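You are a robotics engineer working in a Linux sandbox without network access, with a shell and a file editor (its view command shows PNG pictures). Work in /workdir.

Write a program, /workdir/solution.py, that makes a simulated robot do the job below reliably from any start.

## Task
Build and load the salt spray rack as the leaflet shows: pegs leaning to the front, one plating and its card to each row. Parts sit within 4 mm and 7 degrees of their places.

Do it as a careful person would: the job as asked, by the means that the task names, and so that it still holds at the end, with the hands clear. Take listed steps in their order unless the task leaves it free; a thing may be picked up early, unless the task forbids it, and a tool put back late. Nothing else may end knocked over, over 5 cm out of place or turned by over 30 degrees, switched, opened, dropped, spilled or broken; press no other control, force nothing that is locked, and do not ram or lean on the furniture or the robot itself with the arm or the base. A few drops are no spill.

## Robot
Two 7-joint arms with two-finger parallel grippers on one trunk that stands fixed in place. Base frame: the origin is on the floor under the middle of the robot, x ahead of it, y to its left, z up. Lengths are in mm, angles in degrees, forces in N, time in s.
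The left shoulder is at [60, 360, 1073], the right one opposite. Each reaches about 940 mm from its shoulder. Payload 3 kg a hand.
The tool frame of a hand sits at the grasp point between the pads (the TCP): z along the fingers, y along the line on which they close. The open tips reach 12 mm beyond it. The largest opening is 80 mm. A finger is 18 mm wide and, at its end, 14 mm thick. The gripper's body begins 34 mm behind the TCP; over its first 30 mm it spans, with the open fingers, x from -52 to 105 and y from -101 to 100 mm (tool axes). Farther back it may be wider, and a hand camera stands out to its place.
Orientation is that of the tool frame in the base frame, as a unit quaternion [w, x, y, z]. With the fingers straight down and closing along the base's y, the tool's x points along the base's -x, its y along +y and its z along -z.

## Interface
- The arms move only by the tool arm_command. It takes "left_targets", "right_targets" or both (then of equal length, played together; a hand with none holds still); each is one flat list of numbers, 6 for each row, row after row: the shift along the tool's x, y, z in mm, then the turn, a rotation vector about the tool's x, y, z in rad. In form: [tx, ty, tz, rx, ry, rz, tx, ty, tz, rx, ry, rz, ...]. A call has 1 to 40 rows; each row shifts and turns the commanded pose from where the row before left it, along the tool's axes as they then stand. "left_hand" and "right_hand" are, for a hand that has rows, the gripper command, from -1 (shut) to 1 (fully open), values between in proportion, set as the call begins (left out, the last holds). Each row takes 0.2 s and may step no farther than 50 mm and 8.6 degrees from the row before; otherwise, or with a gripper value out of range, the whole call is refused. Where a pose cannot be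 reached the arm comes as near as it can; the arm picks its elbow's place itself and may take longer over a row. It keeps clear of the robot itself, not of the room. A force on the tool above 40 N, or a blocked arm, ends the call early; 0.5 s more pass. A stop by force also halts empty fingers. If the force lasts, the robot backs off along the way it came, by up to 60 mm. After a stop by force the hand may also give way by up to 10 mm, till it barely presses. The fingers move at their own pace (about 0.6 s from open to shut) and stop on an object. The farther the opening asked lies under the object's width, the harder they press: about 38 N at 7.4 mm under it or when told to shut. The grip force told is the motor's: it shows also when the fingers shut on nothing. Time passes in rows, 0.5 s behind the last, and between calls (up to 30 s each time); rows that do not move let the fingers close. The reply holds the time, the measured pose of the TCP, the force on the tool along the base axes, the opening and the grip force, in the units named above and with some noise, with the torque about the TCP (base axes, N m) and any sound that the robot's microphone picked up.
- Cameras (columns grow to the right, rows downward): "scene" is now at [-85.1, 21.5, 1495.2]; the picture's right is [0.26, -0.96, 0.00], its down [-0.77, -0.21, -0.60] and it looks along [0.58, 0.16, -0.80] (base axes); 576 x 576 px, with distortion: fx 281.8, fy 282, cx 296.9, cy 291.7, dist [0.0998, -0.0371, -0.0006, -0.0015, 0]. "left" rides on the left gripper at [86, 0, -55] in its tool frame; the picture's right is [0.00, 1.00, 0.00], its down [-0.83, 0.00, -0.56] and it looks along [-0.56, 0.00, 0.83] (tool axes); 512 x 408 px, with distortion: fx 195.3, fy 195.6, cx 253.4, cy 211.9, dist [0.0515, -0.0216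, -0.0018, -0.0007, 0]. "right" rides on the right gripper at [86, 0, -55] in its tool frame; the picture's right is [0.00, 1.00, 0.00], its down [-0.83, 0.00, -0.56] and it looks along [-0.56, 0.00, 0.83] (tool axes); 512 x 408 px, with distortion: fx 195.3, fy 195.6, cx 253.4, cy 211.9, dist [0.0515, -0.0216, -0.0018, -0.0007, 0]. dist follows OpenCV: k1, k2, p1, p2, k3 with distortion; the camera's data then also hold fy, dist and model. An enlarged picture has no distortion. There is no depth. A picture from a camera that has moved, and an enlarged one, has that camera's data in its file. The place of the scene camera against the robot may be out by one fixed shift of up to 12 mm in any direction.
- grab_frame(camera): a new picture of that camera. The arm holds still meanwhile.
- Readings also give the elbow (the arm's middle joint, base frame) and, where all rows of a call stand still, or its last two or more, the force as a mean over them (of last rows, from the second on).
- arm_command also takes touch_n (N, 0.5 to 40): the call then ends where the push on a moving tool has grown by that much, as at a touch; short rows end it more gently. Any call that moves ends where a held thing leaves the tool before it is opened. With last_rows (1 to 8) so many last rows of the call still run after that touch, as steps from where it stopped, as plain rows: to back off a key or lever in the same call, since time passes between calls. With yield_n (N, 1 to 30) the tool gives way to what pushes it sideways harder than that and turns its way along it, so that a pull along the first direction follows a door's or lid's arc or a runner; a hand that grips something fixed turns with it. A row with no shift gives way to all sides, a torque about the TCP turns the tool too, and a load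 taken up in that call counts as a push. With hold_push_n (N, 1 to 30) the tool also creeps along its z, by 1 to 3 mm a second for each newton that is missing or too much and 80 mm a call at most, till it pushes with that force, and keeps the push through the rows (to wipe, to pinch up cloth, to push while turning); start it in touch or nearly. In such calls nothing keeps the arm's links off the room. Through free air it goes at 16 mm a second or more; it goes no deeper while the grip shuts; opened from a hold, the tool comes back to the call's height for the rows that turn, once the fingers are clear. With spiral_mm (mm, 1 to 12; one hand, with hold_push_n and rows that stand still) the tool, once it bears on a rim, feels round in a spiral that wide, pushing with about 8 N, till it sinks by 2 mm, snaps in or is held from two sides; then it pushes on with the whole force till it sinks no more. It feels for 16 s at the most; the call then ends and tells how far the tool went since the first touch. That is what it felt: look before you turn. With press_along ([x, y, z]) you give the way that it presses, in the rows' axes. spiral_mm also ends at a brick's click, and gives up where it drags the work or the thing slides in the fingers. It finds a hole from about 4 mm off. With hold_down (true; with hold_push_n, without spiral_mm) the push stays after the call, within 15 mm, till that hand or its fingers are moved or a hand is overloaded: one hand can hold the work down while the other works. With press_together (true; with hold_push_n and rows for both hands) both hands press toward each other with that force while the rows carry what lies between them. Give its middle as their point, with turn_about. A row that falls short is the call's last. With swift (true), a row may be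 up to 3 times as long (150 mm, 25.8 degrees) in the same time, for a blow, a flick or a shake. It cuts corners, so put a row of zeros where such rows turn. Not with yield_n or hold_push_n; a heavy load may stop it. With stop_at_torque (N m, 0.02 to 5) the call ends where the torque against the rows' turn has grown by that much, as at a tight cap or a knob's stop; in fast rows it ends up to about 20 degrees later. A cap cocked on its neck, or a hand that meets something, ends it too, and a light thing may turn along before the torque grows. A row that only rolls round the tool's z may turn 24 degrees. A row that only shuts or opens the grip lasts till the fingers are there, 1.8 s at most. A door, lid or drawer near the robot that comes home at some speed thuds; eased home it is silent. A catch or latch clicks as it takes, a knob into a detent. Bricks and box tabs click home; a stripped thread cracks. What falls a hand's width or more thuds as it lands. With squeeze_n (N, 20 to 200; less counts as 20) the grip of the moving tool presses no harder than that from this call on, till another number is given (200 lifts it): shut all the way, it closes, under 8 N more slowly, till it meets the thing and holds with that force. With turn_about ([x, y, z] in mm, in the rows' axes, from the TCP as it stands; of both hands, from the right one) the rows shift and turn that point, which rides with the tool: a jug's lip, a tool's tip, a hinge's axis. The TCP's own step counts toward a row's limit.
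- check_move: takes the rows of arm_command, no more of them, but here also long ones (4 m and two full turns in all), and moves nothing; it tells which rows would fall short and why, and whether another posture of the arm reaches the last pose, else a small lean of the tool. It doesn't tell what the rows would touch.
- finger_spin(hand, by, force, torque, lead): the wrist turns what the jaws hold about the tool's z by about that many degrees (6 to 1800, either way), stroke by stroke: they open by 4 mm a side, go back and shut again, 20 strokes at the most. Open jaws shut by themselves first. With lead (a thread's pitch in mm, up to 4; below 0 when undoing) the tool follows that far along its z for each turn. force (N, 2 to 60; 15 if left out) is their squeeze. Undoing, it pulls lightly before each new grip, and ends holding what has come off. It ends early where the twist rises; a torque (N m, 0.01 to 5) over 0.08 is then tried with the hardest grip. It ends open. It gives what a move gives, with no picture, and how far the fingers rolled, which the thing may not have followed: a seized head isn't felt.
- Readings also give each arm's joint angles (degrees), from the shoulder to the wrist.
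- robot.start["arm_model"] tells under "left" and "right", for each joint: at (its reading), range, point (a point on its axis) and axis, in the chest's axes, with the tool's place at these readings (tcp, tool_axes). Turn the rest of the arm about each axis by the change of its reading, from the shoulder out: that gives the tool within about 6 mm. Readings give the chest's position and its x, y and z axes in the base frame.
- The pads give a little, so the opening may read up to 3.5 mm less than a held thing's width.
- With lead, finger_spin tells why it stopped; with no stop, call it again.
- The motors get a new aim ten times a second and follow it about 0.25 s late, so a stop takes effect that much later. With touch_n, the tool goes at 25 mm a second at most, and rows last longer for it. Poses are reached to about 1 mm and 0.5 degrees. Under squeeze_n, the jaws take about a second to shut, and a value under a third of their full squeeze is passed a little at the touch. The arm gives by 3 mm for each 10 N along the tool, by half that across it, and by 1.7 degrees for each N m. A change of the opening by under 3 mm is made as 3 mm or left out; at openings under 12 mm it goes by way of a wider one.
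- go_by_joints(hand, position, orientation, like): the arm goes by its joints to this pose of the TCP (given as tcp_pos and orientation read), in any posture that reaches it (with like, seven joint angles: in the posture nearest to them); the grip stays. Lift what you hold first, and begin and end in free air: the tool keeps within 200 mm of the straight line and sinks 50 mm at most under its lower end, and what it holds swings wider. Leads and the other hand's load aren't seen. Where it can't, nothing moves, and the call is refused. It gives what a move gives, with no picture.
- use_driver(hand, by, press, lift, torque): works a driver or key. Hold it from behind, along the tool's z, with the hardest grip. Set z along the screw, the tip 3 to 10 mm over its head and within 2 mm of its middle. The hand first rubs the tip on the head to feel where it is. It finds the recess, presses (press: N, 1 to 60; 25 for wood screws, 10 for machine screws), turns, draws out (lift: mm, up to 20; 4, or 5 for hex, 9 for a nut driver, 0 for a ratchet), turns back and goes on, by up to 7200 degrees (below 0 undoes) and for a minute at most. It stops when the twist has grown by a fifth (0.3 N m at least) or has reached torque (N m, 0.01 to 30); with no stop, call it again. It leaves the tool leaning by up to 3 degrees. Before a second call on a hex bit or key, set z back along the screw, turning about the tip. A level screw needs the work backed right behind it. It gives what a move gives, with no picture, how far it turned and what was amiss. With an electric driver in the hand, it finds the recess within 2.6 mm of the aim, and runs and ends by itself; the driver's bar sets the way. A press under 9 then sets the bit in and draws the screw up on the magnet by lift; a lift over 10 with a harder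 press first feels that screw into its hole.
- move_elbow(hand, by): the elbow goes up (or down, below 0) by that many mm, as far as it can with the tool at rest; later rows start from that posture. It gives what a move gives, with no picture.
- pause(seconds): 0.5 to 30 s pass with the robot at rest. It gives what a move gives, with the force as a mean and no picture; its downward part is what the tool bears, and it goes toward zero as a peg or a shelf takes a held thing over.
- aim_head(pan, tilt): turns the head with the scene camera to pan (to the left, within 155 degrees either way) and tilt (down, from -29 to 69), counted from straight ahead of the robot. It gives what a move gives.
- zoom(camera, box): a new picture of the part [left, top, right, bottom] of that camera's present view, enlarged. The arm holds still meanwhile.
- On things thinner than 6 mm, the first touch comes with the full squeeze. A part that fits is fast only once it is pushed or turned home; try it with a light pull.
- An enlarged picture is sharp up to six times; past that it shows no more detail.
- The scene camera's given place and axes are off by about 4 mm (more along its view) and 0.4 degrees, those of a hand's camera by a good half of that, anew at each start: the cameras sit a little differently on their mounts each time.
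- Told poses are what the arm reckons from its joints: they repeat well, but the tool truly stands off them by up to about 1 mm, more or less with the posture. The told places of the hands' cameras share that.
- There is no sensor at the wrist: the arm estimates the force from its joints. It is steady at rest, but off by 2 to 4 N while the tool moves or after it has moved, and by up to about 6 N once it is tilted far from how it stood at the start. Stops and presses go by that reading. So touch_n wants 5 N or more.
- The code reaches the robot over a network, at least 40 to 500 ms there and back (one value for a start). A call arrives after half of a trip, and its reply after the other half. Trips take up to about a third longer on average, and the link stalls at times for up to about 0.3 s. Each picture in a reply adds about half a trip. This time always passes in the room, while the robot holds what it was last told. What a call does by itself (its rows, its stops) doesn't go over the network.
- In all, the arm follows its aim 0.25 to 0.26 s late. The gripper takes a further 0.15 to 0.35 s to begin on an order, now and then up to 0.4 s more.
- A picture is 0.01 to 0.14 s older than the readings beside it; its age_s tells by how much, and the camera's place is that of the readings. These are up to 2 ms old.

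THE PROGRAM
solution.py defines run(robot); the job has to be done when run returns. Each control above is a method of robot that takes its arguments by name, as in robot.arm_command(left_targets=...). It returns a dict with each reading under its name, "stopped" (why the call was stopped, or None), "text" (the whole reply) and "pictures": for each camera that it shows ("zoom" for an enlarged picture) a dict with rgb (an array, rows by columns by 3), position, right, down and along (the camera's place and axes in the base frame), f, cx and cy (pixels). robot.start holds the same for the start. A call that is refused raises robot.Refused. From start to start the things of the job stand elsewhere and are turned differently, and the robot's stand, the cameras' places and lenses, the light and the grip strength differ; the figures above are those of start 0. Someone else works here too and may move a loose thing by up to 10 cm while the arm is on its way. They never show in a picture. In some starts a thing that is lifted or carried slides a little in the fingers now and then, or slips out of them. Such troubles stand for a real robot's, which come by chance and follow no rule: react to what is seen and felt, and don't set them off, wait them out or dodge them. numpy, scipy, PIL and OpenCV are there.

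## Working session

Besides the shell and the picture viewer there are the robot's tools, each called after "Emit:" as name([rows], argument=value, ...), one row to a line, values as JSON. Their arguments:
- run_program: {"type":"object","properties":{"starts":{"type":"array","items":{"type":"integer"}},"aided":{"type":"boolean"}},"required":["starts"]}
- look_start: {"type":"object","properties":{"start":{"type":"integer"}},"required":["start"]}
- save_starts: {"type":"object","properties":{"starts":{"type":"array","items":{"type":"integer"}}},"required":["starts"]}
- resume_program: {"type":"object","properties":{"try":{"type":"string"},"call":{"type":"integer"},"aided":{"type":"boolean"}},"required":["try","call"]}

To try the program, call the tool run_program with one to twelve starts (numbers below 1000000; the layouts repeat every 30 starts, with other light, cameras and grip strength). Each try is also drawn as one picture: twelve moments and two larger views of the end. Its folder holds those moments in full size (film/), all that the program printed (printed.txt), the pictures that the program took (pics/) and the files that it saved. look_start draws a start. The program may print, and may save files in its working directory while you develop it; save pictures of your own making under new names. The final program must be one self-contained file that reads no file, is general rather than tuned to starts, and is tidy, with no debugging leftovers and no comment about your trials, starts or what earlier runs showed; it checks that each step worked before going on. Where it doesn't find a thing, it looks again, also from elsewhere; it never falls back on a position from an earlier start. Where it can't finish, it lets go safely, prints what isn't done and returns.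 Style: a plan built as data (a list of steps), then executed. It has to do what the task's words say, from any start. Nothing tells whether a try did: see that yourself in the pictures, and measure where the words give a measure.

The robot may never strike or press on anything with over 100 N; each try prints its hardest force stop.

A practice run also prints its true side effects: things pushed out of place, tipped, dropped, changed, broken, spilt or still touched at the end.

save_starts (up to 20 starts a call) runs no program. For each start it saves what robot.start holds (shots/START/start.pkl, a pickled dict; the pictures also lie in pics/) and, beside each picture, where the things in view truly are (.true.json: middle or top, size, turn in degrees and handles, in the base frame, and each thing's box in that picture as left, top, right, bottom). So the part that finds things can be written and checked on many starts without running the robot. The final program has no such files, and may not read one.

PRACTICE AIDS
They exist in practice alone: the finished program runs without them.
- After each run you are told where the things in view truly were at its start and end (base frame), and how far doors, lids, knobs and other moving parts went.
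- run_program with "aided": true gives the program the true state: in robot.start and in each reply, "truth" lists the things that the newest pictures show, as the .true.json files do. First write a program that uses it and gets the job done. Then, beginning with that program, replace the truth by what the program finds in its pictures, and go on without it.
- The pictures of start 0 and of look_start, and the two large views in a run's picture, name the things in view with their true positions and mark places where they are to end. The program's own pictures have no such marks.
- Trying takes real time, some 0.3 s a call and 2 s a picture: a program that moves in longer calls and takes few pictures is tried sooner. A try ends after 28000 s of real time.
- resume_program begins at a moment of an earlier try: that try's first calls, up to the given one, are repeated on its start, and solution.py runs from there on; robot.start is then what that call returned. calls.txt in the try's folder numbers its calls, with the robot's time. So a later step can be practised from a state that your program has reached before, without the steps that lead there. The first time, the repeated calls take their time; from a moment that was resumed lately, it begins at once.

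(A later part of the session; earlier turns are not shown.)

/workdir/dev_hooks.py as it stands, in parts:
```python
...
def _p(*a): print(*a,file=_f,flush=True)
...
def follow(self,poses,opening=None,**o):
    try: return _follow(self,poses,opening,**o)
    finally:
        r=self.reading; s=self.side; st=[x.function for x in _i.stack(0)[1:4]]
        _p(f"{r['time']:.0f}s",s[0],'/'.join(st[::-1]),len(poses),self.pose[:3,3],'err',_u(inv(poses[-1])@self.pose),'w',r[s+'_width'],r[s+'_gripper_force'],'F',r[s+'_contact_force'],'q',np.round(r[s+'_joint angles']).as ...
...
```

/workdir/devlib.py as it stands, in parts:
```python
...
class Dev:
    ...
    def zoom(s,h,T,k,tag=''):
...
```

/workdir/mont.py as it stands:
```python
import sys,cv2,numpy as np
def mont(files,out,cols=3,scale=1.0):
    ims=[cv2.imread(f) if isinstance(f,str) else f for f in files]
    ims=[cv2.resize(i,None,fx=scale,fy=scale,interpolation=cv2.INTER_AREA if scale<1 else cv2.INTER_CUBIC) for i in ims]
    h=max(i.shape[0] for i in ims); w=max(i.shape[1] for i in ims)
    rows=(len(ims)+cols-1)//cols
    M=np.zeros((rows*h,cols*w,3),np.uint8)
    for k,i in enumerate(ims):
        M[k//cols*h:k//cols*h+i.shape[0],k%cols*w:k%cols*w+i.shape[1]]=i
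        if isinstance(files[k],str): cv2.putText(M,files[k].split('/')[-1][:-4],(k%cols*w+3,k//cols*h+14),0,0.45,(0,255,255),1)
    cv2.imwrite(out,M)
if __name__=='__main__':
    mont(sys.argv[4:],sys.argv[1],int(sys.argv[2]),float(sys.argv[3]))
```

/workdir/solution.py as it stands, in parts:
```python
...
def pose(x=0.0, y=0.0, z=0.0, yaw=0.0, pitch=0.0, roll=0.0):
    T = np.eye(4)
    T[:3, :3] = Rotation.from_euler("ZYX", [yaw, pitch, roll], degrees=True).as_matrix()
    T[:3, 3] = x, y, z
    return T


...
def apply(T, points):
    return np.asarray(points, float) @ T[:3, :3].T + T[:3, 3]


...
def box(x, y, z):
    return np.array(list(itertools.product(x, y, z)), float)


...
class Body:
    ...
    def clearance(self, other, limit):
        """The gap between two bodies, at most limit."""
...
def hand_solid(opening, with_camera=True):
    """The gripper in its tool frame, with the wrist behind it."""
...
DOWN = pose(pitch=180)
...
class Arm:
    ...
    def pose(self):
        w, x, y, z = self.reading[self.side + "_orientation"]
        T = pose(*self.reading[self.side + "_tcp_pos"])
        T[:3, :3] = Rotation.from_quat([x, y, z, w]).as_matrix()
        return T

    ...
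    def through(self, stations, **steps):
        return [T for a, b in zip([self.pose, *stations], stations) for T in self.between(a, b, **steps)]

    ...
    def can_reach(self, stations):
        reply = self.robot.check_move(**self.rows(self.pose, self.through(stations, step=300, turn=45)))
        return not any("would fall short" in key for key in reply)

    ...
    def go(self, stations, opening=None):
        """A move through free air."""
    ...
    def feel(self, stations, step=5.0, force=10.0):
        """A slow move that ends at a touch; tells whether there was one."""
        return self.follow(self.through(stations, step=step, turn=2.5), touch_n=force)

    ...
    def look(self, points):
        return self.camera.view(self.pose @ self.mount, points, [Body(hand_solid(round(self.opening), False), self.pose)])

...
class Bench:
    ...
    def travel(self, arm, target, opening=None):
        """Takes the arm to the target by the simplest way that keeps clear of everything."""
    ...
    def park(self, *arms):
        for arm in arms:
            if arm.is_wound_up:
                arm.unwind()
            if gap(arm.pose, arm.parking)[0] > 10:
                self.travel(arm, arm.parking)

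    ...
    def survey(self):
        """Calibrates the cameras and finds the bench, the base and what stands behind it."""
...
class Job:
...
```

Emit:
run_program(starts=[1,3,4,5,6,7,8,9])

```text
start 1: the program ran to its end; ended at 398 s after 275 calls; force stops 0; side effects: none; picture: runs/013_start1/film.png
truly, at the start (base frame, mm): grey rack base middle [599.0, 284.0, 761.0], turned -85.0 degrees; stepped rack end middle [465.0, 341.0, 790.0], turned 5.0 degrees; stepped rack end middle [463.0, 166.0, 790.0], turned -4.0 degrees; peg bar middle [559.0, 471.0, 768.0], turned -1.0 degrees; silver test nut middle [536.0, -17.0, 768.0], turned -93.0 degrees; silver test nut middle [486.0, -15.0, 768.0], turned -93.0 degrees; silver test nut middle [481.0, -111.0, 768.0], turned -93.0 degrees; silver test nut middle [586.0, -20.0, 768.0], turned -93.0 degrees; blue lot card middle [759.0, -116.0, 775.0], turned -106.0 degrees; peg bar middle [612.0, 521.0, 768.0], turned 4.0 degrees; gold test nut middle [581.0, -116.0, 768.0], turned -93.0 degrees; gold test nut middle [531.0, -113.0, 768.0], turned -93.0 degrees; gold test nut middle [633.0, -70.0, 768.0], turned -93.0 degrees; gold test nut middle [583.0, -68.0, 768.0], turned -93.0 degrees; red lot card middle [786.0, -20.0, 775.0], turned -106.0 degrees; peg bar middle [553.0, 613.0, 768.0], turned -4.0 degrees
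truly, at the end (base frame, mm): grey rack base middle [599.0, 284.0, 761.0], turned -85.0 degrees; stepped rack end middle [591.0, 389.0, 800.0], turned -86.0 degrees; stepped rack end middle [607.0, 179.0, 800.0], turned -85.0 degrees; peg bar middle [559.0, 471.0, 768.0], turned -1.0 degrees; silver test nut middle [539.0, 357.0, 818.0], turned -86.0 degrees; silver test nut middle [542.0, 319.0, 819.0], turned -86.0 degrees; silver test nut middle [545.0, 281.0, 819.0], turned -85.0 degrees; silver test nut middle [548.0, 243.0, 819.0], turned -27.0 degrees; blue lot card middle [556.0, 204.0, 829.0], turned -86.0 degrees; peg bar middle [599.0, 285.0, 826.0], turned -85.0 degrees; gold test nut middle [599.0, 247.0, 839.0], turned -86.0 degrees; gold test nut middle [595.0, 285.0, 838.0], turned -85.0 degrees; gold test nut middle [592.0, 323.0, 839.0], turned -85.0 degrees; gold test nut middle [589.0, 360.0, 838.0], turned -85.0 degrees; red lot card middle [786.0, -20.0, 775.0], turned -106.0 degrees; peg bar middle [549.0, 281.0, 806.0], turned -85.0 degrees
back bar: no grasp has room and reach
back bar: no grasp has room and reach
back bar: no grasp has room and reach
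back bar: no grasp has room and reach
back bar: no grasp has room and reach
back bar: no grasp has room and reach
silver nut 3: the part is not where it was seen
red card: no grasp has room and reach
red card: no grasp has room and reach
red card: no grasp has room and reach
red card: no grasp has room and reach
red card: no grasp has room and reach
red card: no grasp has room and reach
not done: ['back bar', 'black nut 1', 'black nut 2', 'black nut 3', 'black nut 4', 'green card', 'red card']
real 579 s

start 3: the program ran to its end; ended at 520 s after 365 calls; force stops 0; side effects: none; picture: runs/013_start3/film.png
truly, at the start (base frame, mm): grey rack base middle [548.0, 104.0, 761.0], turned -92.0 degrees; stepped rack end middle [396.0, 181.0, 790.0], turned -14.0 degrees; stepped rack end middle [407.0, 1.0, 790.0], turned 4.0 degrees; peg bar middle [504.0, 299.0, 768.0], turned -3.0 degrees; silver test nut middle [460.0, -156.0, 768.0], turned -89.0 degrees; silver test nut middle [410.0, -157.0, 768.0], turned -89.0 degrees; silver test nut middle [412.0, -253.0, 768.0], turned -89.0 degrees; silver test nut middle [510.0, -155.0, 768.0], turned -89.0 degrees; blue lot card middle [744.0, -289.0, 775.0], turned -94.0 degrees; peg bar middle [532.0, 372.0, 768.0], turned -3.0 degrees; gold test nut middle [512.0, -251.0, 768.0], turned -89.0 degrees; gold test nut middle [462.0, -252.0, 768.0], turned -89.0 degrees; gold test nut middle [561.0, -202.0, 768.0], turned -89.0 degrees; gold test nut middle [511.0, -203.0, 768.0], turned -89.0 degrees; red lot card middle [751.0, -189.0, 775.0], turned -94.0 degrees; peg bar middle [513.0, 448.0, 768.0], turned -6.0 degrees
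truly, at the end (base frame, mm): grey rack base middle [548.0, 104.0, 761.0], turned -92.0 degrees; stepped rack end middle [552.0, 210.0, 800.0], turned -92.0 degrees; stepped rack end middle [543.0, 0.0, 800.0], turned -92.0 degrees; peg bar middle [598.0, 102.0, 846.0], turned -92.0 degrees; silver test nut middle [495.0, 144.0, 818.0], turned -92.0 degrees; silver test nut middle [493.0, 106.0, 818.0], turned -92.0 degrees; silver test nut middle [492.0, 68.0, 819.0], turned -92.0 degrees; silver test nut middle [496.0, 182.0, 818.0], turned -93.0 degrees; blue lot card middle [495.0, 28.0, 829.0], turned -92.0 degrees; peg bar middle [498.0, 106.0, 806.0], turned -92.0 degrees; gold test nut middle [543.0, 104.0, 838.0], turned -92.0 degrees; gold test nut middle [542.0, 65.0, 839.0], turned -92.0 degrees; gold test nut middle [546.0, 180.0, 838.0], turned -92.0 degrees; gold test nut middle [545.0, 142.0, 838.0], turned -92.0 degrees; red lot card middle [751.0, -188.0, 775.0], turned -94.0 degrees; peg bar middle [548.0, 104.0, 826.0], turned -92.0 degrees
gold nut 4: the part slipped out of the fingers
red card: no grasp has room and reach
red card: no grasp has room and reach
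red card: no grasp has room and reach
red card: no grasp has room and reach
red card: no grasp has room and reach
red card: no grasp has room and reach
not done: ['red card']
real 752 s

start 4: the program ran to its end; ended at 688 s after 407 calls; force stops 0; side effects: none; picture: runs/013_start4/film.png
truly, at the start (base frame, mm): grey rack base middle [539.0, 204.0, 761.0], turned -85.0 degrees; stepped rack end middle [400.0, 289.0, 790.0], turned 6.0 degrees; stepped rack end middle [409.0, 109.0, 790.0], turned -3.0 degrees; peg bar middle [508.0, 412.0, 768.0], turned 4.0 degrees; silver test nut middle [472.0, -60.0, 768.0], turned -82.0 degrees; silver test nut middle [422.0, -66.0, 768.0], turned -82.0 degrees; silver test nut middle [435.0, -162.0, 768.0], turned -82.0 degrees; silver test nut middle [521.0, -53.0, 768.0], turned -82.0 degrees; blue lot card middle [706.0, -154.0, 775.0], turned -112.0 degrees; peg bar middle [513.0, 468.0, 768.0], turned -2.0 degrees; gold test nut middle [534.0, -148.0, 768.0], turned -82.0 degrees; gold test nut middle [485.0, -155.0, 768.0], turned -82.0 degrees; gold test nut middle [577.0, -94.0, 768.0], turned -82.0 degrees; gold test nut middle [528.0, -101.0, 768.0], turned -82.0 degrees; red lot card middle [743.0, -61.0, 775.0], turned -112.0 degrees; peg bar middle [580.0, 544.0, 768.0], turned 170.0 degrees
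truly, at the end (base frame, mm): grey rack base middle [539.0, 204.0, 761.0], turned -85.0 degrees; stepped rack end middle [530.0, 309.0, 800.0], turned -85.0 degrees; stepped rack end middle [548.0, 99.0, 800.0], turned -85.0 degrees; peg bar middle [589.0, 209.0, 846.0], turned -85.0 degrees; silver test nut middle [500.0, -53.0, 762.0], turned -10.0 degrees; silver test nut middle [479.0, 274.0, 818.0], turned -86.0 degrees; silver test nut middle [482.0, 235.0, 819.0], turned -85.0 degrees; silver test nut middle [485.0, 198.0, 818.0], turned -144.0 degrees; blue lot card middle [496.0, 121.0, 829.0], turned -85.0 degrees; peg bar middle [490.0, 198.0, 806.0], turned -85.0 degrees; gold test nut middle [539.0, 164.0, 839.0], turned -85.0 degrees; gold test nut middle [536.0, 202.0, 839.0], turned -85.0 degrees; gold test nut middle [528.0, 278.0, 838.0], turned -84.0 degrees; gold test nut middle [532.0, 240.0, 839.0], turned -85.0 degrees; red lot card middle [743.0, -61.0, 775.0], turned -112.0 degrees; peg bar middle [539.0, 203.0, 826.0], turned -85.0 degrees
black nut 4: the part slipped out of the fingers
silver nut 1: the part slipped out of the fingers
silver nut 4: no grasp has room and reach
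silver nut 4: no grasp has room and reach
silver nut 4: no grasp has room and reach
silver nut 4: no grasp has room and reach
silver nut 4: no grasp has room and reach
silver nut 4: no grasp has room and reach
green card: no such part is in sight
red card: no grasp has room and reach
red card: no grasp has room and reach
red card: no grasp has room and reach
red card: no grasp has room and reach
red card: no grasp has room and reach
red card: no grasp has room and reach
not done: ['silver nut 4', 'red card']
real 875 s

start 5: the program ran to its end; ended at 154 s after 65 calls; force stops 0; side effects: none; picture: runs/013_start5/film.png
truly, at the start (base frame, mm): grey rack base middle [443.0, 208.0, 761.0], turned -86.0 degrees; stepped rack end middle [286.0, 294.0, 790.0], turned 1.0 degrees; stepped rack end middle [308.0, 109.0, 790.0], turned -2.0 degrees; peg bar middle [409.0, 405.0, 768.0], turned -1.0 degrees; silver test nut middle [370.0, -56.0, 768.0], turned -86.0 degrees; silver test nut middle [320.0, -59.0, 768.0], turned -86.0 degrees; silver test nut middle [326.0, -154.0, 768.0], turned -86.0 degrees; silver test nut middle [419.0, -52.0, 768.0], turned -86.0 degrees; blue lot card middle [620.0, -164.0, 775.0], turned -103.0 degrees; peg bar middle [498.0, 462.0, 768.0], turned 1.0 degrees; gold test nut middle [425.0, -148.0, 768.0], turned -86.0 degrees; gold test nut middle [375.0, -151.0, 768.0], turned -86.0 degrees; gold test nut middle [472.0, -97.0, 768.0], turned -86.0 degrees; gold test nut middle [422.0, -100.0, 768.0], turned -86.0 degrees; red lot card middle [642.0, -67.0, 775.0], turned -103.0 degrees; peg bar middle [394.0, 513.0, 768.0], turned 177.0 degrees
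truly, at the end (base frame, mm): grey rack base middle [443.0, 208.0, 761.0], turned -86.0 degrees; stepped rack end middle [286.0, 294.0, 790.0], turned 1.0 degrees; stepped rack end middle [450.0, 104.0, 800.0], turned -86.0 degrees; peg bar middle [409.0, 405.0, 768.0], turned -1.0 degrees; silver test nut middle [370.0, -56.0, 768.0], turned -86.0 degrees; silver test nut middle [320.0, -59.0, 768.0], turned -86.0 degrees; silver test nut middle [326.0, -154.0, 768.0], turned -86.0 degrees; silver test nut middle [419.0, -52.0, 768.0], turned -86.0 degrees; blue lot card middle [620.0, -164.0, 775.0], turned -103.0 degrees; peg bar middle [498.0, 462.0, 768.0], turned 1.0 degrees; gold test nut middle [425.0, -148.0, 768.0], turned -86.0 degrees; gold test nut middle [375.0, -151.0, 768.0], turned -86.0 degrees; gold test nut middle [472.0, -97.0, 768.0], turned -86.0 degrees; gold test nut middle [422.0, -100.0, 768.0], turned -86.0 degrees; red lot card middle [642.0, -67.0, 775.0], turned -103.0 degrees; peg bar middle [394.0, 513.0, 768.0], turned 177.0 degrees
left end: the right arm fell short
left end: the right arm fell short
left end: the right arm fell short
left end: the right arm fell short
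left end: the right arm fell short
left end: the right arm fell short
not done: ['left end', 'front bar', 'middle bar', 'back bar', 'black nut 1', 'black nut 2', 'black nut 3', 'black nut 4', 'gold nut 1', 'gold nut 2', 'gold nut 3', 'gold nut 4', 'silver nut 1', 'silver nut 2', 'silver nut 3', 'silver nut 4', 'green card', 'red card', 'blue card']
real 271 s

start 6: the program ran to its end; ended at 818 s after 173 calls; force stops 0; side effects: sr end1 on the floor; sr end1 is still touched; picture: runs/013_start6/film.png
truly, at the start (base frame, mm): grey rack base middle [484.0, 116.0, 761.0], turned -93.0 degrees; stepped rack end middle [326.0, 236.0, 790.0], turned 0.0 degrees; stepped rack end middle [347.0, 67.0, 790.0], turned -2.0 degrees; peg bar middle [480.0, 330.0, 768.0], turned -7.0 degrees; silver test nut middle [443.0, -105.0, 768.0], turned -90.0 degrees; silver test nut middle [393.0, -105.0, 768.0], turned -90.0 degrees; silver test nut middle [393.0, -201.0, 768.0], turned -90.0 degrees; silver test nut middle [493.0, -105.0, 768.0], turned -90.0 degrees; blue lot card middle [624.0, -231.0, 775.0], turned -88.0 degrees; peg bar middle [436.0, 406.0, 768.0], turned -9.0 degrees; gold test nut middle [493.0, -201.0, 768.0], turned -90.0 degrees; gold test nut middle [443.0, -201.0, 768.0], turned -90.0 degrees; gold test nut middle [543.0, -153.0, 768.0], turned -90.0 degrees; gold test nut middle [493.0, -153.0, 768.0], turned -90.0 degrees; red lot card middle [621.0, -131.0, 775.0], turned -88.0 degrees; peg bar middle [553.0, 514.0, 768.0], turned 178.0 degrees
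truly, at the end (base frame, mm): grey rack base middle [484.0, 116.0, 761.0], turned -93.0 degrees; stepped rack end middle [479.0, 11.0, 800.0], turned -93.0 degrees; peg bar middle [480.0, 330.0, 768.0], turned -7.0 degrees; silver test nut middle [443.0, -105.0, 768.0], turned -90.0 degrees; silver test nut middle [393.0, -105.0, 768.0], turned -90.0 degrees; silver test nut middle [393.0, -201.0, 768.0], turned -90.0 degrees; silver test nut middle [493.0, -105.0, 768.0], turned -90.0 degrees; blue lot card middle [624.0, -231.0, 775.0], turned -88.0 degrees; peg bar middle [436.0, 406.0, 768.0], turned -9.0 degrees; gold test nut middle [493.0, -201.0, 768.0], turned -90.0 degrees; gold test nut middle [443.0, -201.0, 768.0], turned -90.0 degrees; gold test nut middle [543.0, -153.0, 768.0], turned -90.0 degrees; gold test nut middle [493.0, -153.0, 768.0], turned -90.0 degrees; red lot card middle [621.0, -131.0, 775.0], turned -88.0 degrees; peg bar middle [553.0, 514.0, 768.0], turned 178.0 degrees; black test nut middle [393.0, -153.0, 768.0], turned -90.0 degrees
right end: the part slipped out of the fingers
right end: the part slipped out of the fingers
left end: no such part is in sight
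left end: no such part is in sight
left end: no such part is in sight
left end: no such part is in sight
left end: no such part is in sight
left end: no such part is in sight
not done: ['left end', 'front bar', 'middle bar', 'back bar', 'black nut 1', 'black nut 2', 'black nut 3', 'black nut 4', 'gold nut 1', 'gold nut 2', 'gold nut 3', 'gold nut 4', 'silver nut 1', 'silver nut 2', 'silver nut 3', 'silver nut 4', 'green card', 'red card', 'blue card']
real 1272 s

start 7: the program ran to its end; ended at 591 s after 380 calls; force stops 0; side effects: none; picture: runs/013_start7/film.png
truly, at the start (base frame, mm): grey rack base middle [457.0, 260.0, 761.0], turned -91.0 degrees; stepped rack end middle [317.0, 380.0, 790.0], turned 3.0 degrees; stepped rack end middle [311.0, 186.0, 790.0], turned -13.0 degrees; peg bar middle [397.0, 507.0, 768.0], turned 3.0 degrees; silver test nut middle [381.0, 34.0, 768.0], turned -93.0 degrees; silver test nut middle [331.0, 36.0, 768.0], turned -93.0 degrees; silver test nut middle [327.0, -59.0, 768.0], turned -93.0 degrees; silver test nut middle [431.0, 32.0, 768.0], turned -93.0 degrees; blue lot card middle [614.0, -80.0, 775.0], turned -70.0 degrees; peg bar middle [422.0, 577.0, 768.0], turned -1.0 degrees; gold test nut middle [427.0, -64.0, 768.0], turned -93.0 degrees; gold test nut middle [377.0, -62.0, 768.0], turned -93.0 degrees; gold test nut middle [479.0, -18.0, 768.0], turned -93.0 degrees; gold test nut middle [429.0, -16.0, 768.0], turned -93.0 degrees; red lot card middle [581.0, 14.0, 775.0], turned -70.0 degrees; peg bar middle [522.0, 634.0, 768.0], turned 1.0 degrees
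truly, at the end (base frame, mm): grey rack base middle [457.0, 260.0, 761.0], turned -91.0 degrees; stepped rack end middle [460.0, 366.0, 800.0], turned -91.0 degrees; stepped rack end middle [454.0, 155.0, 800.0], turned -91.0 degrees; peg bar middle [407.0, 261.0, 806.0], turned -92.0 degrees; silver test nut middle [404.0, 298.0, 818.0], turned -92.0 degrees; silver test nut middle [403.0, 261.0, 818.0], turned -91.0 degrees; silver test nut middle [402.0, 222.0, 819.0], turned -91.0 degrees; silver test nut middle [405.0, 337.0, 818.0], turned -92.0 degrees; blue lot card middle [405.0, 183.0, 829.0], turned -92.0 degrees; peg bar middle [507.0, 260.0, 846.0], turned -92.0 degrees; gold test nut middle [453.0, 263.0, 839.0], turned -91.0 degrees; gold test nut middle [451.0, 224.0, 838.0], turned -92.0 degrees; gold test nut middle [454.0, 338.0, 838.0], turned -92.0 degrees; gold test nut middle [453.0, 300.0, 839.0], turned -91.0 degrees; red lot card middle [455.0, 184.0, 849.0], turned -92.0 degrees; peg bar middle [457.0, 262.0, 826.0], turned -91.0 degrees
silver nut 3: the part is not where it was seen
not done: []
real 803 s

start 8: the program ran to its end; ended at 459 s after 277 calls; force stops 0; side effects: none; picture: runs/013_start8/film.png
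truly, at the start (base frame, mm): grey rack base middle [442.0, 232.0, 761.0], turned -86.0 degrees; stepped rack end middle [295.0, 302.0, 790.0], turned -7.0 degrees; stepped rack end middle [309.0, 128.0, 790.0], turned 0.0 degrees; peg bar middle [418.0, 420.0, 768.0], turned -1.0 degrees; silver test nut middle [373.0, -43.0, 768.0], turned -82.0 degrees; silver test nut middle [324.0, -50.0, 768.0], turned -82.0 degrees; silver test nut middle [337.0, -145.0, 768.0], turned -82.0 degrees; silver test nut middle [423.0, -36.0, 768.0], turned -82.0 degrees; blue lot card middle [639.0, -192.0, 775.0], turned -81.0 degrees; peg bar middle [425.0, 468.0, 768.0], turned 0.0 degrees; gold test nut middle [436.0, -132.0, 768.0], turned -82.0 degrees; gold test nut middle [386.0, -138.0, 768.0], turned -82.0 degrees; gold test nut middle [479.0, -77.0, 768.0], turned -82.0 degrees; gold test nut middle [429.0, -84.0, 768.0], turned -82.0 degrees; red lot card middle [623.0, -94.0, 775.0], turned -81.0 degrees; peg bar middle [446.0, 518.0, 768.0], turned -175.0 degrees
truly, at the end (base frame, mm): grey rack base middle [442.0, 232.0, 761.0], turned -86.0 degrees; stepped rack end middle [434.0, 337.0, 800.0], turned -86.0 degrees; stepped rack end middle [450.0, 127.0, 800.0], turned -85.0 degrees; peg bar middle [418.0, 420.0, 768.0], turned -1.0 degrees; silver test nut middle [382.0, 302.0, 818.0], turned -86.0 degrees; silver test nut middle [388.0, 226.0, 819.0], turned -86.0 degrees; silver test nut middle [391.0, 188.0, 819.0], turned -86.0 degrees; silver test nut middle [385.0, 264.0, 818.0], turned -86.0 degrees; blue lot card middle [398.0, 150.0, 829.0], turned -85.0 degrees; peg bar middle [392.0, 227.0, 806.0], turned -86.0 degrees; gold test nut middle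 [438.0, 233.0, 839.0], turned -85.0 degrees; gold test nut middle [441.0, 195.0, 839.0], turned -86.0 degrees; gold test nut middle [432.0, 308.0, 838.0], turned -26.0 degrees; gold test nut middle [435.0, 270.0, 838.0], turned -86.0 degrees; red lot card middle [622.0, -94.0, 775.0], turned -81.0 degrees; peg bar middle [442.0, 233.0, 826.0], turned -86.0 degrees
back bar: no grasp has room and reach
back bar: no grasp has room and reach
back bar: no grasp has room and reach
back bar: no grasp has room and reach
back bar: no grasp has room and reach
back bar: no grasp has room and reach
red card: no grasp has room and reach
red card: no grasp has room and reach
red card: no grasp has room and reach
red card: no grasp has room and reach
red card: no grasp has room and reach
red card: no grasp has room and reach
not done: ['back bar', 'black nut 1', 'black nut 2', 'black nut 3', 'black nut 4', 'green card', 'red card']
real 646 s

start 9: the program ran to its end; ended at 216 s after 79 calls; force stops 0; side effects: none; picture: runs/013_start9/film.png
truly, at the start (base frame, mm): grey rack base middle [443.0, 269.0, 761.0], turned -90.0 degrees; stepped rack end middle [291.0, 327.0, 790.0], turned -5.0 degrees; stepped rack end middle [289.0, 149.0, 790.0], turned -6.0 degrees; peg bar middle [434.0, 460.0, 768.0], turned 7.0 degrees; silver test nut middle [383.0, -7.0, 768.0], turned -86.0 degrees; silver test nut middle [333.0, -10.0, 768.0], turned -86.0 degrees; silver test nut middle [339.0, -106.0, 768.0], turned -86.0 degrees; silver test nut middle [433.0, -4.0, 768.0], turned -86.0 degrees; blue lot card middle [583.0, -138.0, 775.0], turned -98.0 degrees; peg bar middle [417.0, 529.0, 768.0], turned -3.0 degrees; gold test nut middle [439.0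, -99.0, 768.0], turned -86.0 degrees; gold test nut middle [389.0, -103.0, 768.0], turned -86.0 degrees; gold test nut middle [486.0, -48.0, 768.0], turned -86.0 degrees; gold test nut middle [436.0, -52.0, 768.0], turned -86.0 degrees; red lot card middle [598.0, -39.0, 775.0], turned -98.0 degrees; peg bar middle [395.0, 600.0, 768.0], turned 12.0 degrees
truly, at the end (base frame, mm): grey rack base middle [443.0, 269.0, 761.0], turned -90.0 degrees; stepped rack end middle [443.0, 422.0, 773.0], turned 90.0 degrees; stepped rack end middle [442.0, 165.0, 800.0], turned -90.0 degrees; peg bar middle [434.0, 467.0, 768.0], turned 10.0 degrees; silver test nut middle [383.0, -7.0, 768.0], turned -86.0 degrees; silver test nut middle [333.0, -10.0, 768.0], turned -86.0 degrees; silver test nut middle [339.0, -106.0, 768.0], turned -86.0 degrees; silver test nut middle [433.0, -4.0, 768.0], turned -86.0 degrees; blue lot card middle [583.0, -138.0, 775.0], turned -98.0 degrees; peg bar middle [417.0, 529.0, 768.0], turned -3.0 degrees; gold test nut middle [439.0, -99.0, 768.0], turned -86.0 degrees; gold test nut middle [389.0, -103.0, 768.0], turned -86.0 degrees; gold test nut middle [486.0, -48.0, 768.0], turned -86.0 degrees; gold test nut middle [436.0, -52.0, 768.0], turned -86.0 degrees; red lot card middle [598.0, -39.0, 775.0], turned -98.0 degrees; peg bar middle [395.0, 600.0, 768.0], turned 12.0 degrees
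left end: the part slipped out of the fingers
left end: no grasp has room and reach
left end: no grasp has room and reach
left end: no grasp has room and reach
left end: no grasp has room and reach
left end: no grasp has room and reach
not done: ['left end', 'front bar', 'middle bar', 'back bar', 'black nut 1', 'black nut 2', 'black nut 3', 'black nut 4', 'gold nut 1', 'gold nut 2', 'gold nut 3', 'gold nut 4', 'silver nut 1', 'silver nut 2', 'silver nut 3', 'silver nut 4', 'green card', 'red card', 'blue card']
real 345 s
```

```bash
cd /workdir; for s in 3 4 6 9; do echo "== $s"; grep -B4 -A6 "slipped" runs/013_start$s/log.txt | grep -v "colour\|detect card\|fit#" | sed -E 's/err \[[^]]*\]//; s/\(left hand\)|\(right hand\)//; s/; the commanded.*//' | cut -c1-200; done
```

```text
== 3
356s r carry_out/take/grip 1 [ 462.7 -250.6  781.1]  w 16.8 25.1 F [0.5, 0.1, -0.5] q [16, 18, 0, 151, 2, 10, -77] 
357s r carry_out/take/go 3 [ 462.5 -250.5  845.7]  w 7.3 0.1 F [2.1, 0.9, 0.5] q [16, 5, 0, 153, 1, 21, -76] stopped in row 3 : the held thing left the tool
>>> gold nut 4: the part slipped out of the fingers
359s r overlook/travel/go 6 [ 462.4 -254.4 1016.9]  w 79.9 0.1 F [1.7, 0.5, 0.4] q [15, -19, 0, 147, 0, 52, -75] 
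== 4
299s l carry_out/take/grip 1 [ 584.2 -140.9  780.8]  w 16.8 32.0 F [0.2, 0.2, 1.5] q [54, 54, -13, 80, 14, 47, -46] 
301s l carry_out/take/go 3 [ 583.4 -141.   846.3]  w 7.0 0.0 F [1.0, 0.5, 0.9] q [54, 48, -13, 82, 12, 52, -45] stopped in row 3 : the held thing left the tool
>>> black nut 4: the part slipped out of the fingers
303s l overlook/travel/go 6 [ 582.1 -137.  1014.5]  w 80.0 0.1 F [1.1, 1.0, 0.5] q [52, 35, -12, 77, 7, 69, -50] 
--
488s r carry_out/take/grip 1 [472.5 -60.5 780.9]  w 16.8 32.3 F [-1.8, -1.6, -0.4] q [28, 26, 7, 134, -9, 20, -55] 
490s r carry_out/take/go 3 [472.3 -60.4 845.8]  w 16.8 31.7 F [-0.3, -0.9, -2.0] q [25, 17, 10, 135, -6, 28, -57] 
491s r insert/travel/go 13 [469.4  15.1 902.3]  w 7.0 0.0 F [-1.8, -1.2, -1.3] q [30, 15, 13, 128, -9, 36, -47] stopped in row 5 : the held thing left the tool
>>> silver nut 1: the part slipped out of the fingers
493s r overlook/travel/go 4 [ 468.7   16.  1014.2]  w 79.6 0.1 F [-1.7, -0.9, -0.9] q [28, 5, 15, 121, -2, 54, -46] 
  detect nut silver 1 ['0.89[497.2 -69.9 760.1 169.6  -0.   90. ]', '0.80[522.2 -55.1 752.7 -28.4  -0.   -0. ]'] 1.1s
498s r take/travel/go 6 [421.7 -67.6 844.3]  w 24.6 0.0 F [-1.5, -0.1, -1.2] q [25, 12, 13, 144, -6, 24, -57] 
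== 6
79s l carry_out/take/grip 1 [347.6  83.6 802.9]  w 17.9 36.4 F [-0.6, 0.6, 0.0] q [18, 13, 22, 155, -19, 14, -35] 
80s l carry_out/take/go 3 [346.8  84.1 867.9]  w 9.1 0.0 F [-0.9, 1.8, 0.3] q [12, -1, 32, 157, 2, 25, -50] stopped in row 3 : the held thing left the tool
>>> right end: the part slipped out of the fingers
82s l overlook/travel/go 5 [ 344.6   86.  1017.8]  w 80.0 0.1 F [-0.3, 0.2, -0.2] q [17, -26, 27, 150, 14, 53, -57] 
  detect end white 1 ['0.82[347.3  66.1 750.6  -5.2   0.    0. ]'] 7.5s
91s l raise_elbow [ 345.4   86.4 1018.2] elbow [-17.1, 343.9, 1390.1] [8.9, 374.0, 1395.0] q [33, -23, 11, 151, 6, 52, -50] 
93s l take/travel/go 5 [347.4  80.6 868.6]  w 25.0 0.0 F [0.0, 0.5, 0.5] q [32, -1, 13, 156, 1, 25, -52] 
--
98s l carry_out/take/grip 1 [349.   81.1 803.7]  w 17.9 40.7 F [-0.4, 1.2, 1.9] q [33, 12, 10, 155, -8, 14, -46] 
99s l carry_out/take/go 3 [349.3  80.8 869. ]  w 8.0 0.0 F [-0.2, 1.0, -0.6] q [30, -1, 14, 156, 1, 25, -52] stopped in row 3 : the held thing left the tool
>>> right end: the part slipped out of the fingers
101s l overlook/travel/go 5 [ 347.3   83.6 1017.9]  w 80.0 0.1 F [-0.9, 0.8, -1.2] q [31, -23, 13, 150, 6, 52, -51]  heard=thud, thud
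  detect end white 1 ['0.44[496.3 -74.8 750.   89.9   0.1  -0.1]'] 8.2s
112s l park/travel/go 19 [ 329.3  699.9 1129.6]  w 80.0 0.0 F [-0.2, 0.8, -1.2] q [-29, -24, -20, 133, -8, 70, -4] 
  detect stand wood 4 ['0.81[ 621.5 -181.7  750.   -89.    -0.     0.1]'] 0.7s
  detect end white 4 ['0.86[325.8 235.8 749.8  -0.1  -0.2   0.1]', '0.61[484.7 -72.7 750.2  90.   -0.3  -0.1]'] 25.9s
  detect bar white 4 ['0.83[436.  406.8 750.   -9.4  -0.    0.1]', '0.82[552.7 514.6 750.1 177.9   0.1  -0.1]', '0.81[479.2 330.6 750.2  -7.    0.    0.1]'] 3.2s
== 9
129s r carry_out/take/grip 1 [292.  340.7 803.5]  w 17.9 27.0 F [-0.4, -0.7, 1.5] q [53, 50, 18, 100, -23, 4, -1] 
130s r carry_out/take/go 3 [292.2 340.9 867.9]  w 17.9 27.8 F [-1.1, 0.1, -1.6] q [50, 43, 22, 103, -22, 9, -2] 
132s r raise_elbow [291.9 341.3 868.3] elbow [212.1, -133.9, 1253.2] [190.9, -126.0, 1258.9] q [56, 41, 16, 103, -6, 8, -13] 
135s r insert/travel/go 14 [456.6 373.1 878.3]  w 9.8 0.1 F [0.7, -1.2, 0.8] q [80, 68, -28, 50, -3, 55, 73] stopped in row 14 : the held thing left the tool
>>> left end: the part slipped out of the fingers
142s r park/travel/go 29 [ 329.9 -699.6 1129.4]  w 9.8 0.1 F [0.3, -0.9, 0.8] q [39, -71, -59, 128, -55, 101, 35] 
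145s l overlook/travel/go 11 [ 456.1  371.4 1013.5]  w 80.0 0.0 F [0.2, 0.3, 0.6] q [-12, -22, 10, 151, 5, 51, 39] 
  detect end white 1 ['0.30[439.3 416.1 750.2 -80.9  -0.    0. ]'] 8.5s
```

View /workdir/runs/013_start9/film.png

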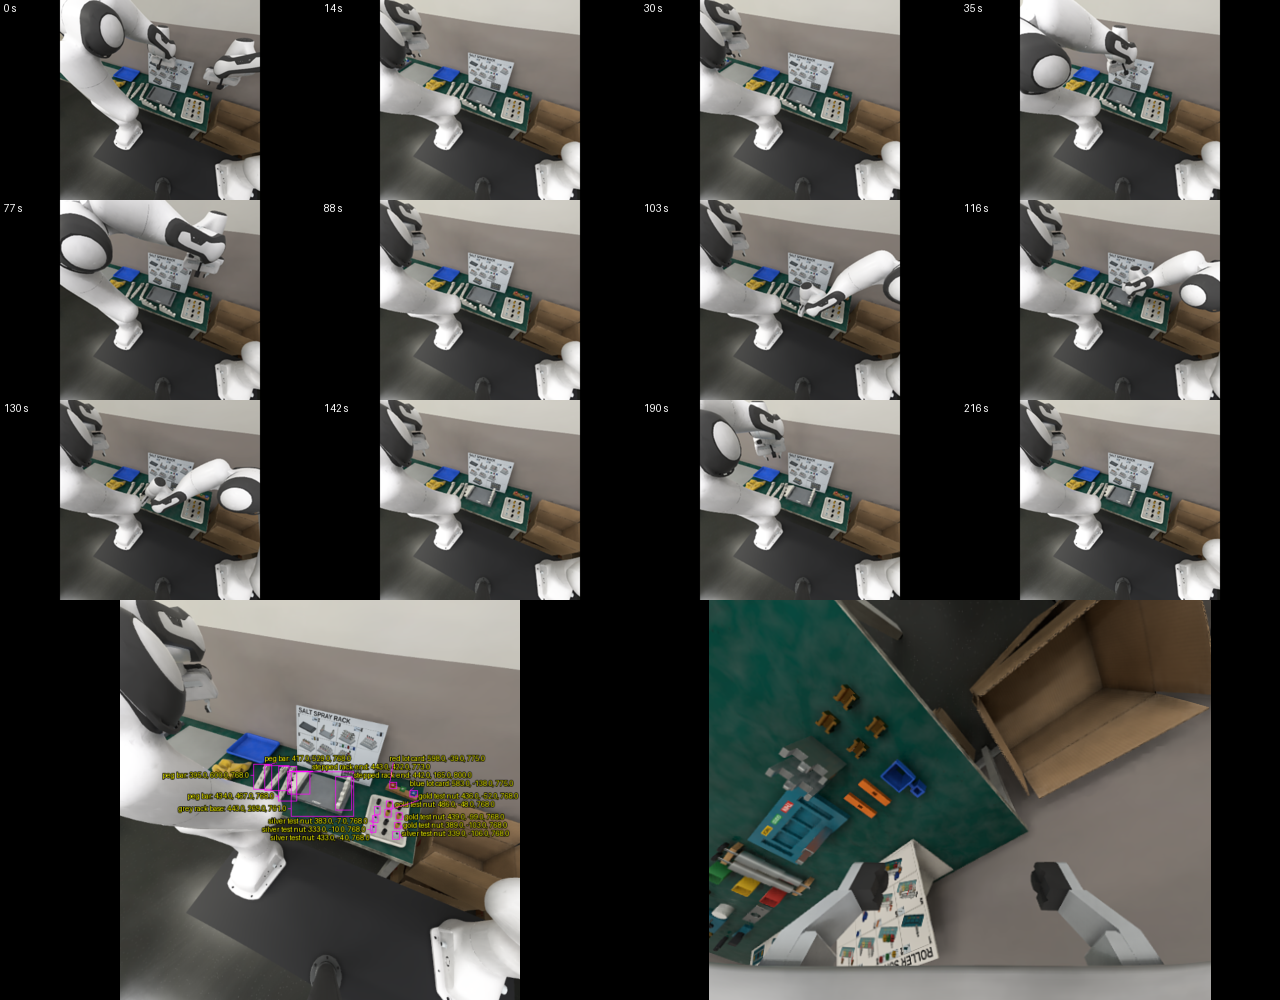

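```bash
cd /workdir && for s in 1 3 4 5 6 7 8 9; do echo "== $s"; grep "detect leaflet" runs/013_start$s/log.txt | tail -1; grep -m1 "detect stand" runs/013_start$s/log.txt; grep -m1 "detect card red" runs/013_start$s/log.txt;  done | cut -c1-120; grep -B12 -m1 "fell short" runs/013_start5/log.txt | cut -c1-220; grep -A3 -m1 "fell short" runs/013_start5/log.txt | cut -c1-220; python3 mont.py /tmp/m.png 2 1.0 $(ls runs/013_start1/pics/*zoom.png | tail -1) $(ls runs/013_start3/pics/*zoom.png | sed -n 7p) $(ls runs/013_start4/pics/*zoom.png | sed -n 7p) $(ls runs/013_start8/pics/*zoom.png | sed -n 7p)
```

```text
== 1
  detect leaflet paper 1 ['0.92[727.5 240.4 750.7 -87.4   0.3  -0.1]'] 2.2s
  detect stand wood 4 ['0.84[ 773.5  -68.1  750.3 -105.4    0.1    0.1]'] 2.4s
  detect card red 4 ['0.76[ 789.6  -20.3  755.  -111.     0.    -0. ]'] 0.5s
== 3
  detect leaflet paper 1 ['0.95[673.3  91.6 751.1 -89.9   0.2  -0.2]'] 0.6s
  detect stand wood 4 ['0.81[ 746.8 -239.3  750.   -94.2   -0.     0.1]'] 0.5s
  detect card red 4 ['0.75[ 751.  -189.4  754.8  -86.     0.     0. ]'] 1.5s
== 4
  detect leaflet paper 1 ['0.96[675.9 244.4 751.  -90.1   0.1  -0.2]'] 2.1s
  detect stand wood 4 ['0.84[ 724.6 -108.5  749.9 -111.6    0.     0.1]'] 2.6s
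  detect card red 4 ['0.76[ 743.3  -62.2  754.7 -112.9    0.     0. ]'] 0.5s
== 5
  detect leaflet paper 1 ['0.93[564.  197.7 751.1 -89.8   0.2  -0.2]'] 2.1s
  detect stand wood 4 ['0.84[ 630.2 -118.4  750.2 -102.6    0.     0.1]'] 2.1s
  detect card red 4 [] 1.2s
== 6
  detect leaflet paper 1 ['0.96[624.  131.  751.3 -89.8   0.1  -0.2]'] 0.9s
  detect stand wood 4 ['0.81[ 621.5 -181.6  750.   -89.1   -0.     0.1]'] 1.2s
  detect card red 4 ['0.76[ 624.2 -132.3  754.7  -87.4   -0.     0. ]'] 1.2s
== 7
  detect leaflet paper 1 ['0.93[575.1 292.9 750.8 -89.7   0.2  -0.1]'] 1.0s
  detect stand wood 4 ['0.81[598.2 -33.7 750.  -70.8  -0.    0.1]'] 1.7s
  detect card red 4 ['0.74[582.4  13.7 754.6 -68.8  -0.    0. ]'] 1.7s
== 8
  detect leaflet paper 1 ['0.94[570.4 194.1 751.  -89.2   0.   -0.2]'] 1.0s
  detect stand wood 4 ['0.81[ 631.5 -141.6  750.   -81.2    0.     0.1]'] 1.2s
  detect card red 4 ['0.76[626.9 -92.6 755.  -82.7  -0.   -0. ]'] 1.1s
== 9
  detect leaflet paper 1 ['0.97[576.1 276.8 751.2 -90.    0.1  -0.2]'] 2.2s
  detect stand wood 4 ['0.83[590.7 -89.4 750.1 -98.6   0.    0.1]'] 2.9s
  detect card red 4 ['0.77[ 599.   -40.1  754.9 -106.2    0.    -0. ]'] 0.7s
  fit#38 aim base [-0.3 -0.3  0.1  0.  -0.   0.1] sup 0.83 f 184
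120s l carry_out/insert/feel 9 [465.3 104.5 812.9] err [ 0.5 -0.  -1.2  0.  -0.1  0. ] w 17.8 27.9 F [-3.8, -0.1, 1.7] q [16, 19, 11, 142, -61, 12, -91] 
122s l carry_out/insert/grip 1 [465.  104.4 812.7] err [-0.3  0.1  0.1 -0.   0.1  0.1] w 23.8 0.1 F [-1.9, -0.5, -1.5] q [16, 19, 11, 142, -61, 12, -91] 
123s l carry_out/insert/go 3 [464.6 104.8 862.5] err [-0.4 -0.4  0.1  0.  -0.  -0.1] w 23.8 0.1 F [0.3, -0.3, -0.3] q [10, 10, 18, 146, -45, 16, -105] 
  fit#39 inspect base [ 0.   0.1  0.5  0.1 -0.1 -0. ] sup 0.91 f 184
  fit#40 inspect end [-0.3 -0.1  0.   0.   0.  -0. ] sup 0.84 f 184
  colour white 0.68
>>> right end: 0.4 mm and 0.1 degrees from its place
130s l park/travel/go 31 [ 329.6  699.3 1130.7] err [ 0.8 -0.3 -0.7 -0.   0.1  0. ] w 23.8 0.1 F [0.5, 0.2, -2.7] q [-53, -22, 1, 133, 0, 69, -12] 
131s r raise_elbow [ 327.1 -699.3 1128.8] elbow [-42.0, -396.1, 1381.1] [11.9, -342.1, 1396.1] q [-39, -23, -12, 133, -4, 69, -8] 
138s r take/travel/go 35 [ 280.4  307.6 1091.3] err [-111.1    5.  -193.7    0.     0.2   -0.2] w 25.2 0.0 F [-2.8, -0.5, -0.6] q [23, 22, 52, 107, -12, 31, -14] 
139s r take/travel/go 7 [ 281.3  307.7 1091.4] err [-111.2    4.1 -193.8    0.     0.2   -0.1] w 25.2 0.0 F [-1.5, -0.4, 0.1] q [23, 22, 51, 107, -12, 31, -14] 
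>>> left end: the right arm fell short
>>> left end: the right arm fell short
140s r raise_elbow [ 281.4  307.2 1091.4] elbow [185.0, -236.0, 1347.9] [169.1, -231.0, 1352.9] q [30, 19, 44, 107, -5, 31, -18] 
141s r overlook/travel/go 6 [ 281.4  307.7 1091.4] err [  0.9   1.7 -77.7  -0.1 -29.9  -0.8] w 80.1 0.0 F [-1.3, -1.1, -0.5] q [30, 19, 44, 107, -5, 31, -18] 
142s r overlook/travel/go 6 [ 281.4  307.7 1091.3] err [  0.9   1.7 -77.6  -0.1 -29.9  -0.8] w 80.1 0.0 F [-1.2, -1.1, -0.5] q [30, 19, 44, 107, -5, 31, -18] 
```

View /tmp/m.png

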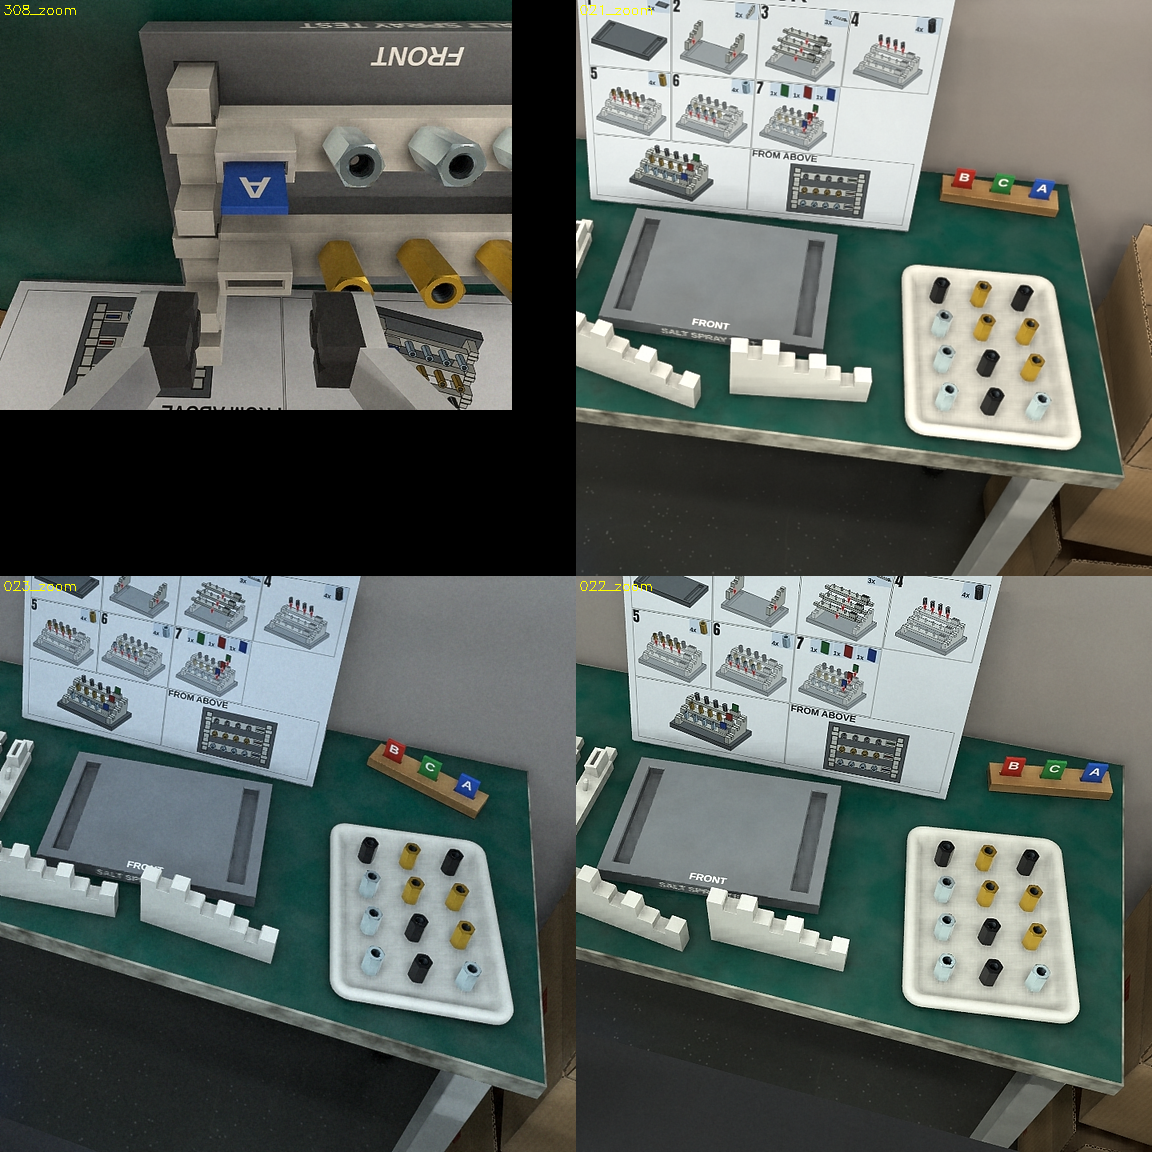

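```bash
cd /workdir && cat > exp1.py <<'E'

def run(robot):
    job=Job(robot); b=job.bench
    try:
        b.survey()
        L,R=b.arms
        leaf=b.fixtures['leaflet']
        b.park(L)
        # touch the leaflet's face gently with shut fingers
        tgt=leaf.pose@pose(150,40,140)
        n=leaf.pose[:3,1]
        tool=pose(*tgt[:3,3])@pose(yaw=180)@DOWN@pose(pitch=-60)
        if tool[0,2]<0: tool=pose(*tgt[:3,3])@pose(yaw=180)@DOWN@pose(pitch=60)
        tool=pose(*tgt[:3,3])@pose(pitch=-60)@DOWN
        _p('tool z',tool[:3,2])
        b.travel(R,pose(-60)@tool,0)
        R.follow(R.through([pose(25)@tool],step=4),touch_n=6)
        robot.zoom(camera='scene',box=[200,150,420,370])
        R.go([pose(-80)@tool])
        # the back of the cards
        tool=pose(735,-110,880,yaw=180)@DOWN
        b.travel(R,tool,80)
        R.look(box((740,800),(-130,0),(750,800)))
        # hand-over postures
        b.park(R)
        P=pose(450,0,1000)
        for name,A,B in (('V',P@pose(roll=-45)@pose(yaw=90)@DOWN,P@pose(roll=45)@pose(yaw=-90)@DOWN),):
            _p(A[:3,:3],B[:3,:3])
            b.travel(L,A@pose(z=-8),20)
            b.travel(R,B@pose(z=-120),24)
            for d in (80,60,40,30,22):
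                _p(d,Body(hand_solid(20),L.pose).clearance(Body(hand_solid(24),B@pose(z=-d)),99),R.can_reach([B@pose(z=-d)]))
                R.feel([B@pose(z=-d)],force=8)
            robot.zoom(camera='scene',box=[200,150,460,410])
            R.look(apply(P,box((-40,40),(-40,40),(-40,40))))
            R.go([B@pose(z=-120)])
    except Exception: _p(_tb.format_exc())
E
cat src/*.py dev_hooks.py exp1.py > solution.py
```

```text
(no output)
```

Emit:
run_program(starts=[1])

```text
start 1: the program ran to its end; ended at 80 s after 42 calls; force stops 0; side effects: none; picture: runs/014_start1/film.png
truly, at the start (base frame, mm): grey rack base middle [599.0, 284.0, 761.0], turned -85.0 degrees; stepped rack end middle [465.0, 341.0, 790.0], turned 5.0 degrees; stepped rack end middle [463.0, 166.0, 790.0], turned -4.0 degrees; peg bar middle [559.0, 471.0, 768.0], turned -1.0 degrees; silver test nut middle [536.0, -17.0, 768.0], turned -93.0 degrees; silver test nut middle [486.0, -15.0, 768.0], turned -93.0 degrees; silver test nut middle [481.0, -111.0, 768.0], turned -93.0 degrees; silver test nut middle [586.0, -20.0, 768.0], turned -93.0 degrees; blue lot card middle [759.0, -116.0, 775.0], turned -106.0 degrees; peg bar middle [612.0, 521.0, 768.0], turned 4.0 degrees; gold test nut middle [581.0, -116.0, 768.0], turned -93.0 degrees; gold test nut middle [531.0, -113.0, 768.0], turned -93.0 degrees; gold test nut middle [633.0, -70.0, 768.0], turned -93.0 degrees; gold test nut middle [583.0, -68.0, 768.0], turned -93.0 degrees; red lot card middle [786.0, -20.0, 775.0], turned -106.0 degrees; peg bar middle [553.0, 613.0, 768.0], turned -4.0 degrees
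truly, at the end (base frame, mm): grey rack base middle [599.0, 284.0, 761.0], turned -85.0 degrees; stepped rack end middle [465.0, 341.0, 790.0], turned 5.0 degrees; stepped rack end middle [463.0, 166.0, 790.0], turned -4.0 degrees; peg bar middle [559.0, 471.0, 768.0], turned -1.0 degrees; silver test nut middle [536.0, -17.0, 768.0], turned -93.0 degrees; silver test nut middle [486.0, -15.0, 768.0], turned -93.0 degrees; silver test nut middle [481.0, -111.0, 768.0], turned -93.0 degrees; silver test nut middle [586.0, -20.0, 768.0], turned -93.0 degrees; blue lot card middle [759.0, -116.0, 775.0], turned -106.0 degrees; peg bar middle [612.0, 521.0, 768.0], turned 4.0 degrees; gold test nut middle [581.0, -116.0, 768.0], turned -93.0 degrees; gold test nut middle [531.0, -113.0, 768.0], turned -93.0 degrees; gold test nut middle [633.0, -70.0, 768.0], turned -93.0 degrees; gold test nut middle [583.0, -68.0, 768.0], turned -93.0 degrees; red lot card middle [786.0, -20.0, 775.0], turned -106.0 degrees; peg bar middle [553.0, 613.0, 768.0], turned -4.0 degrees
```

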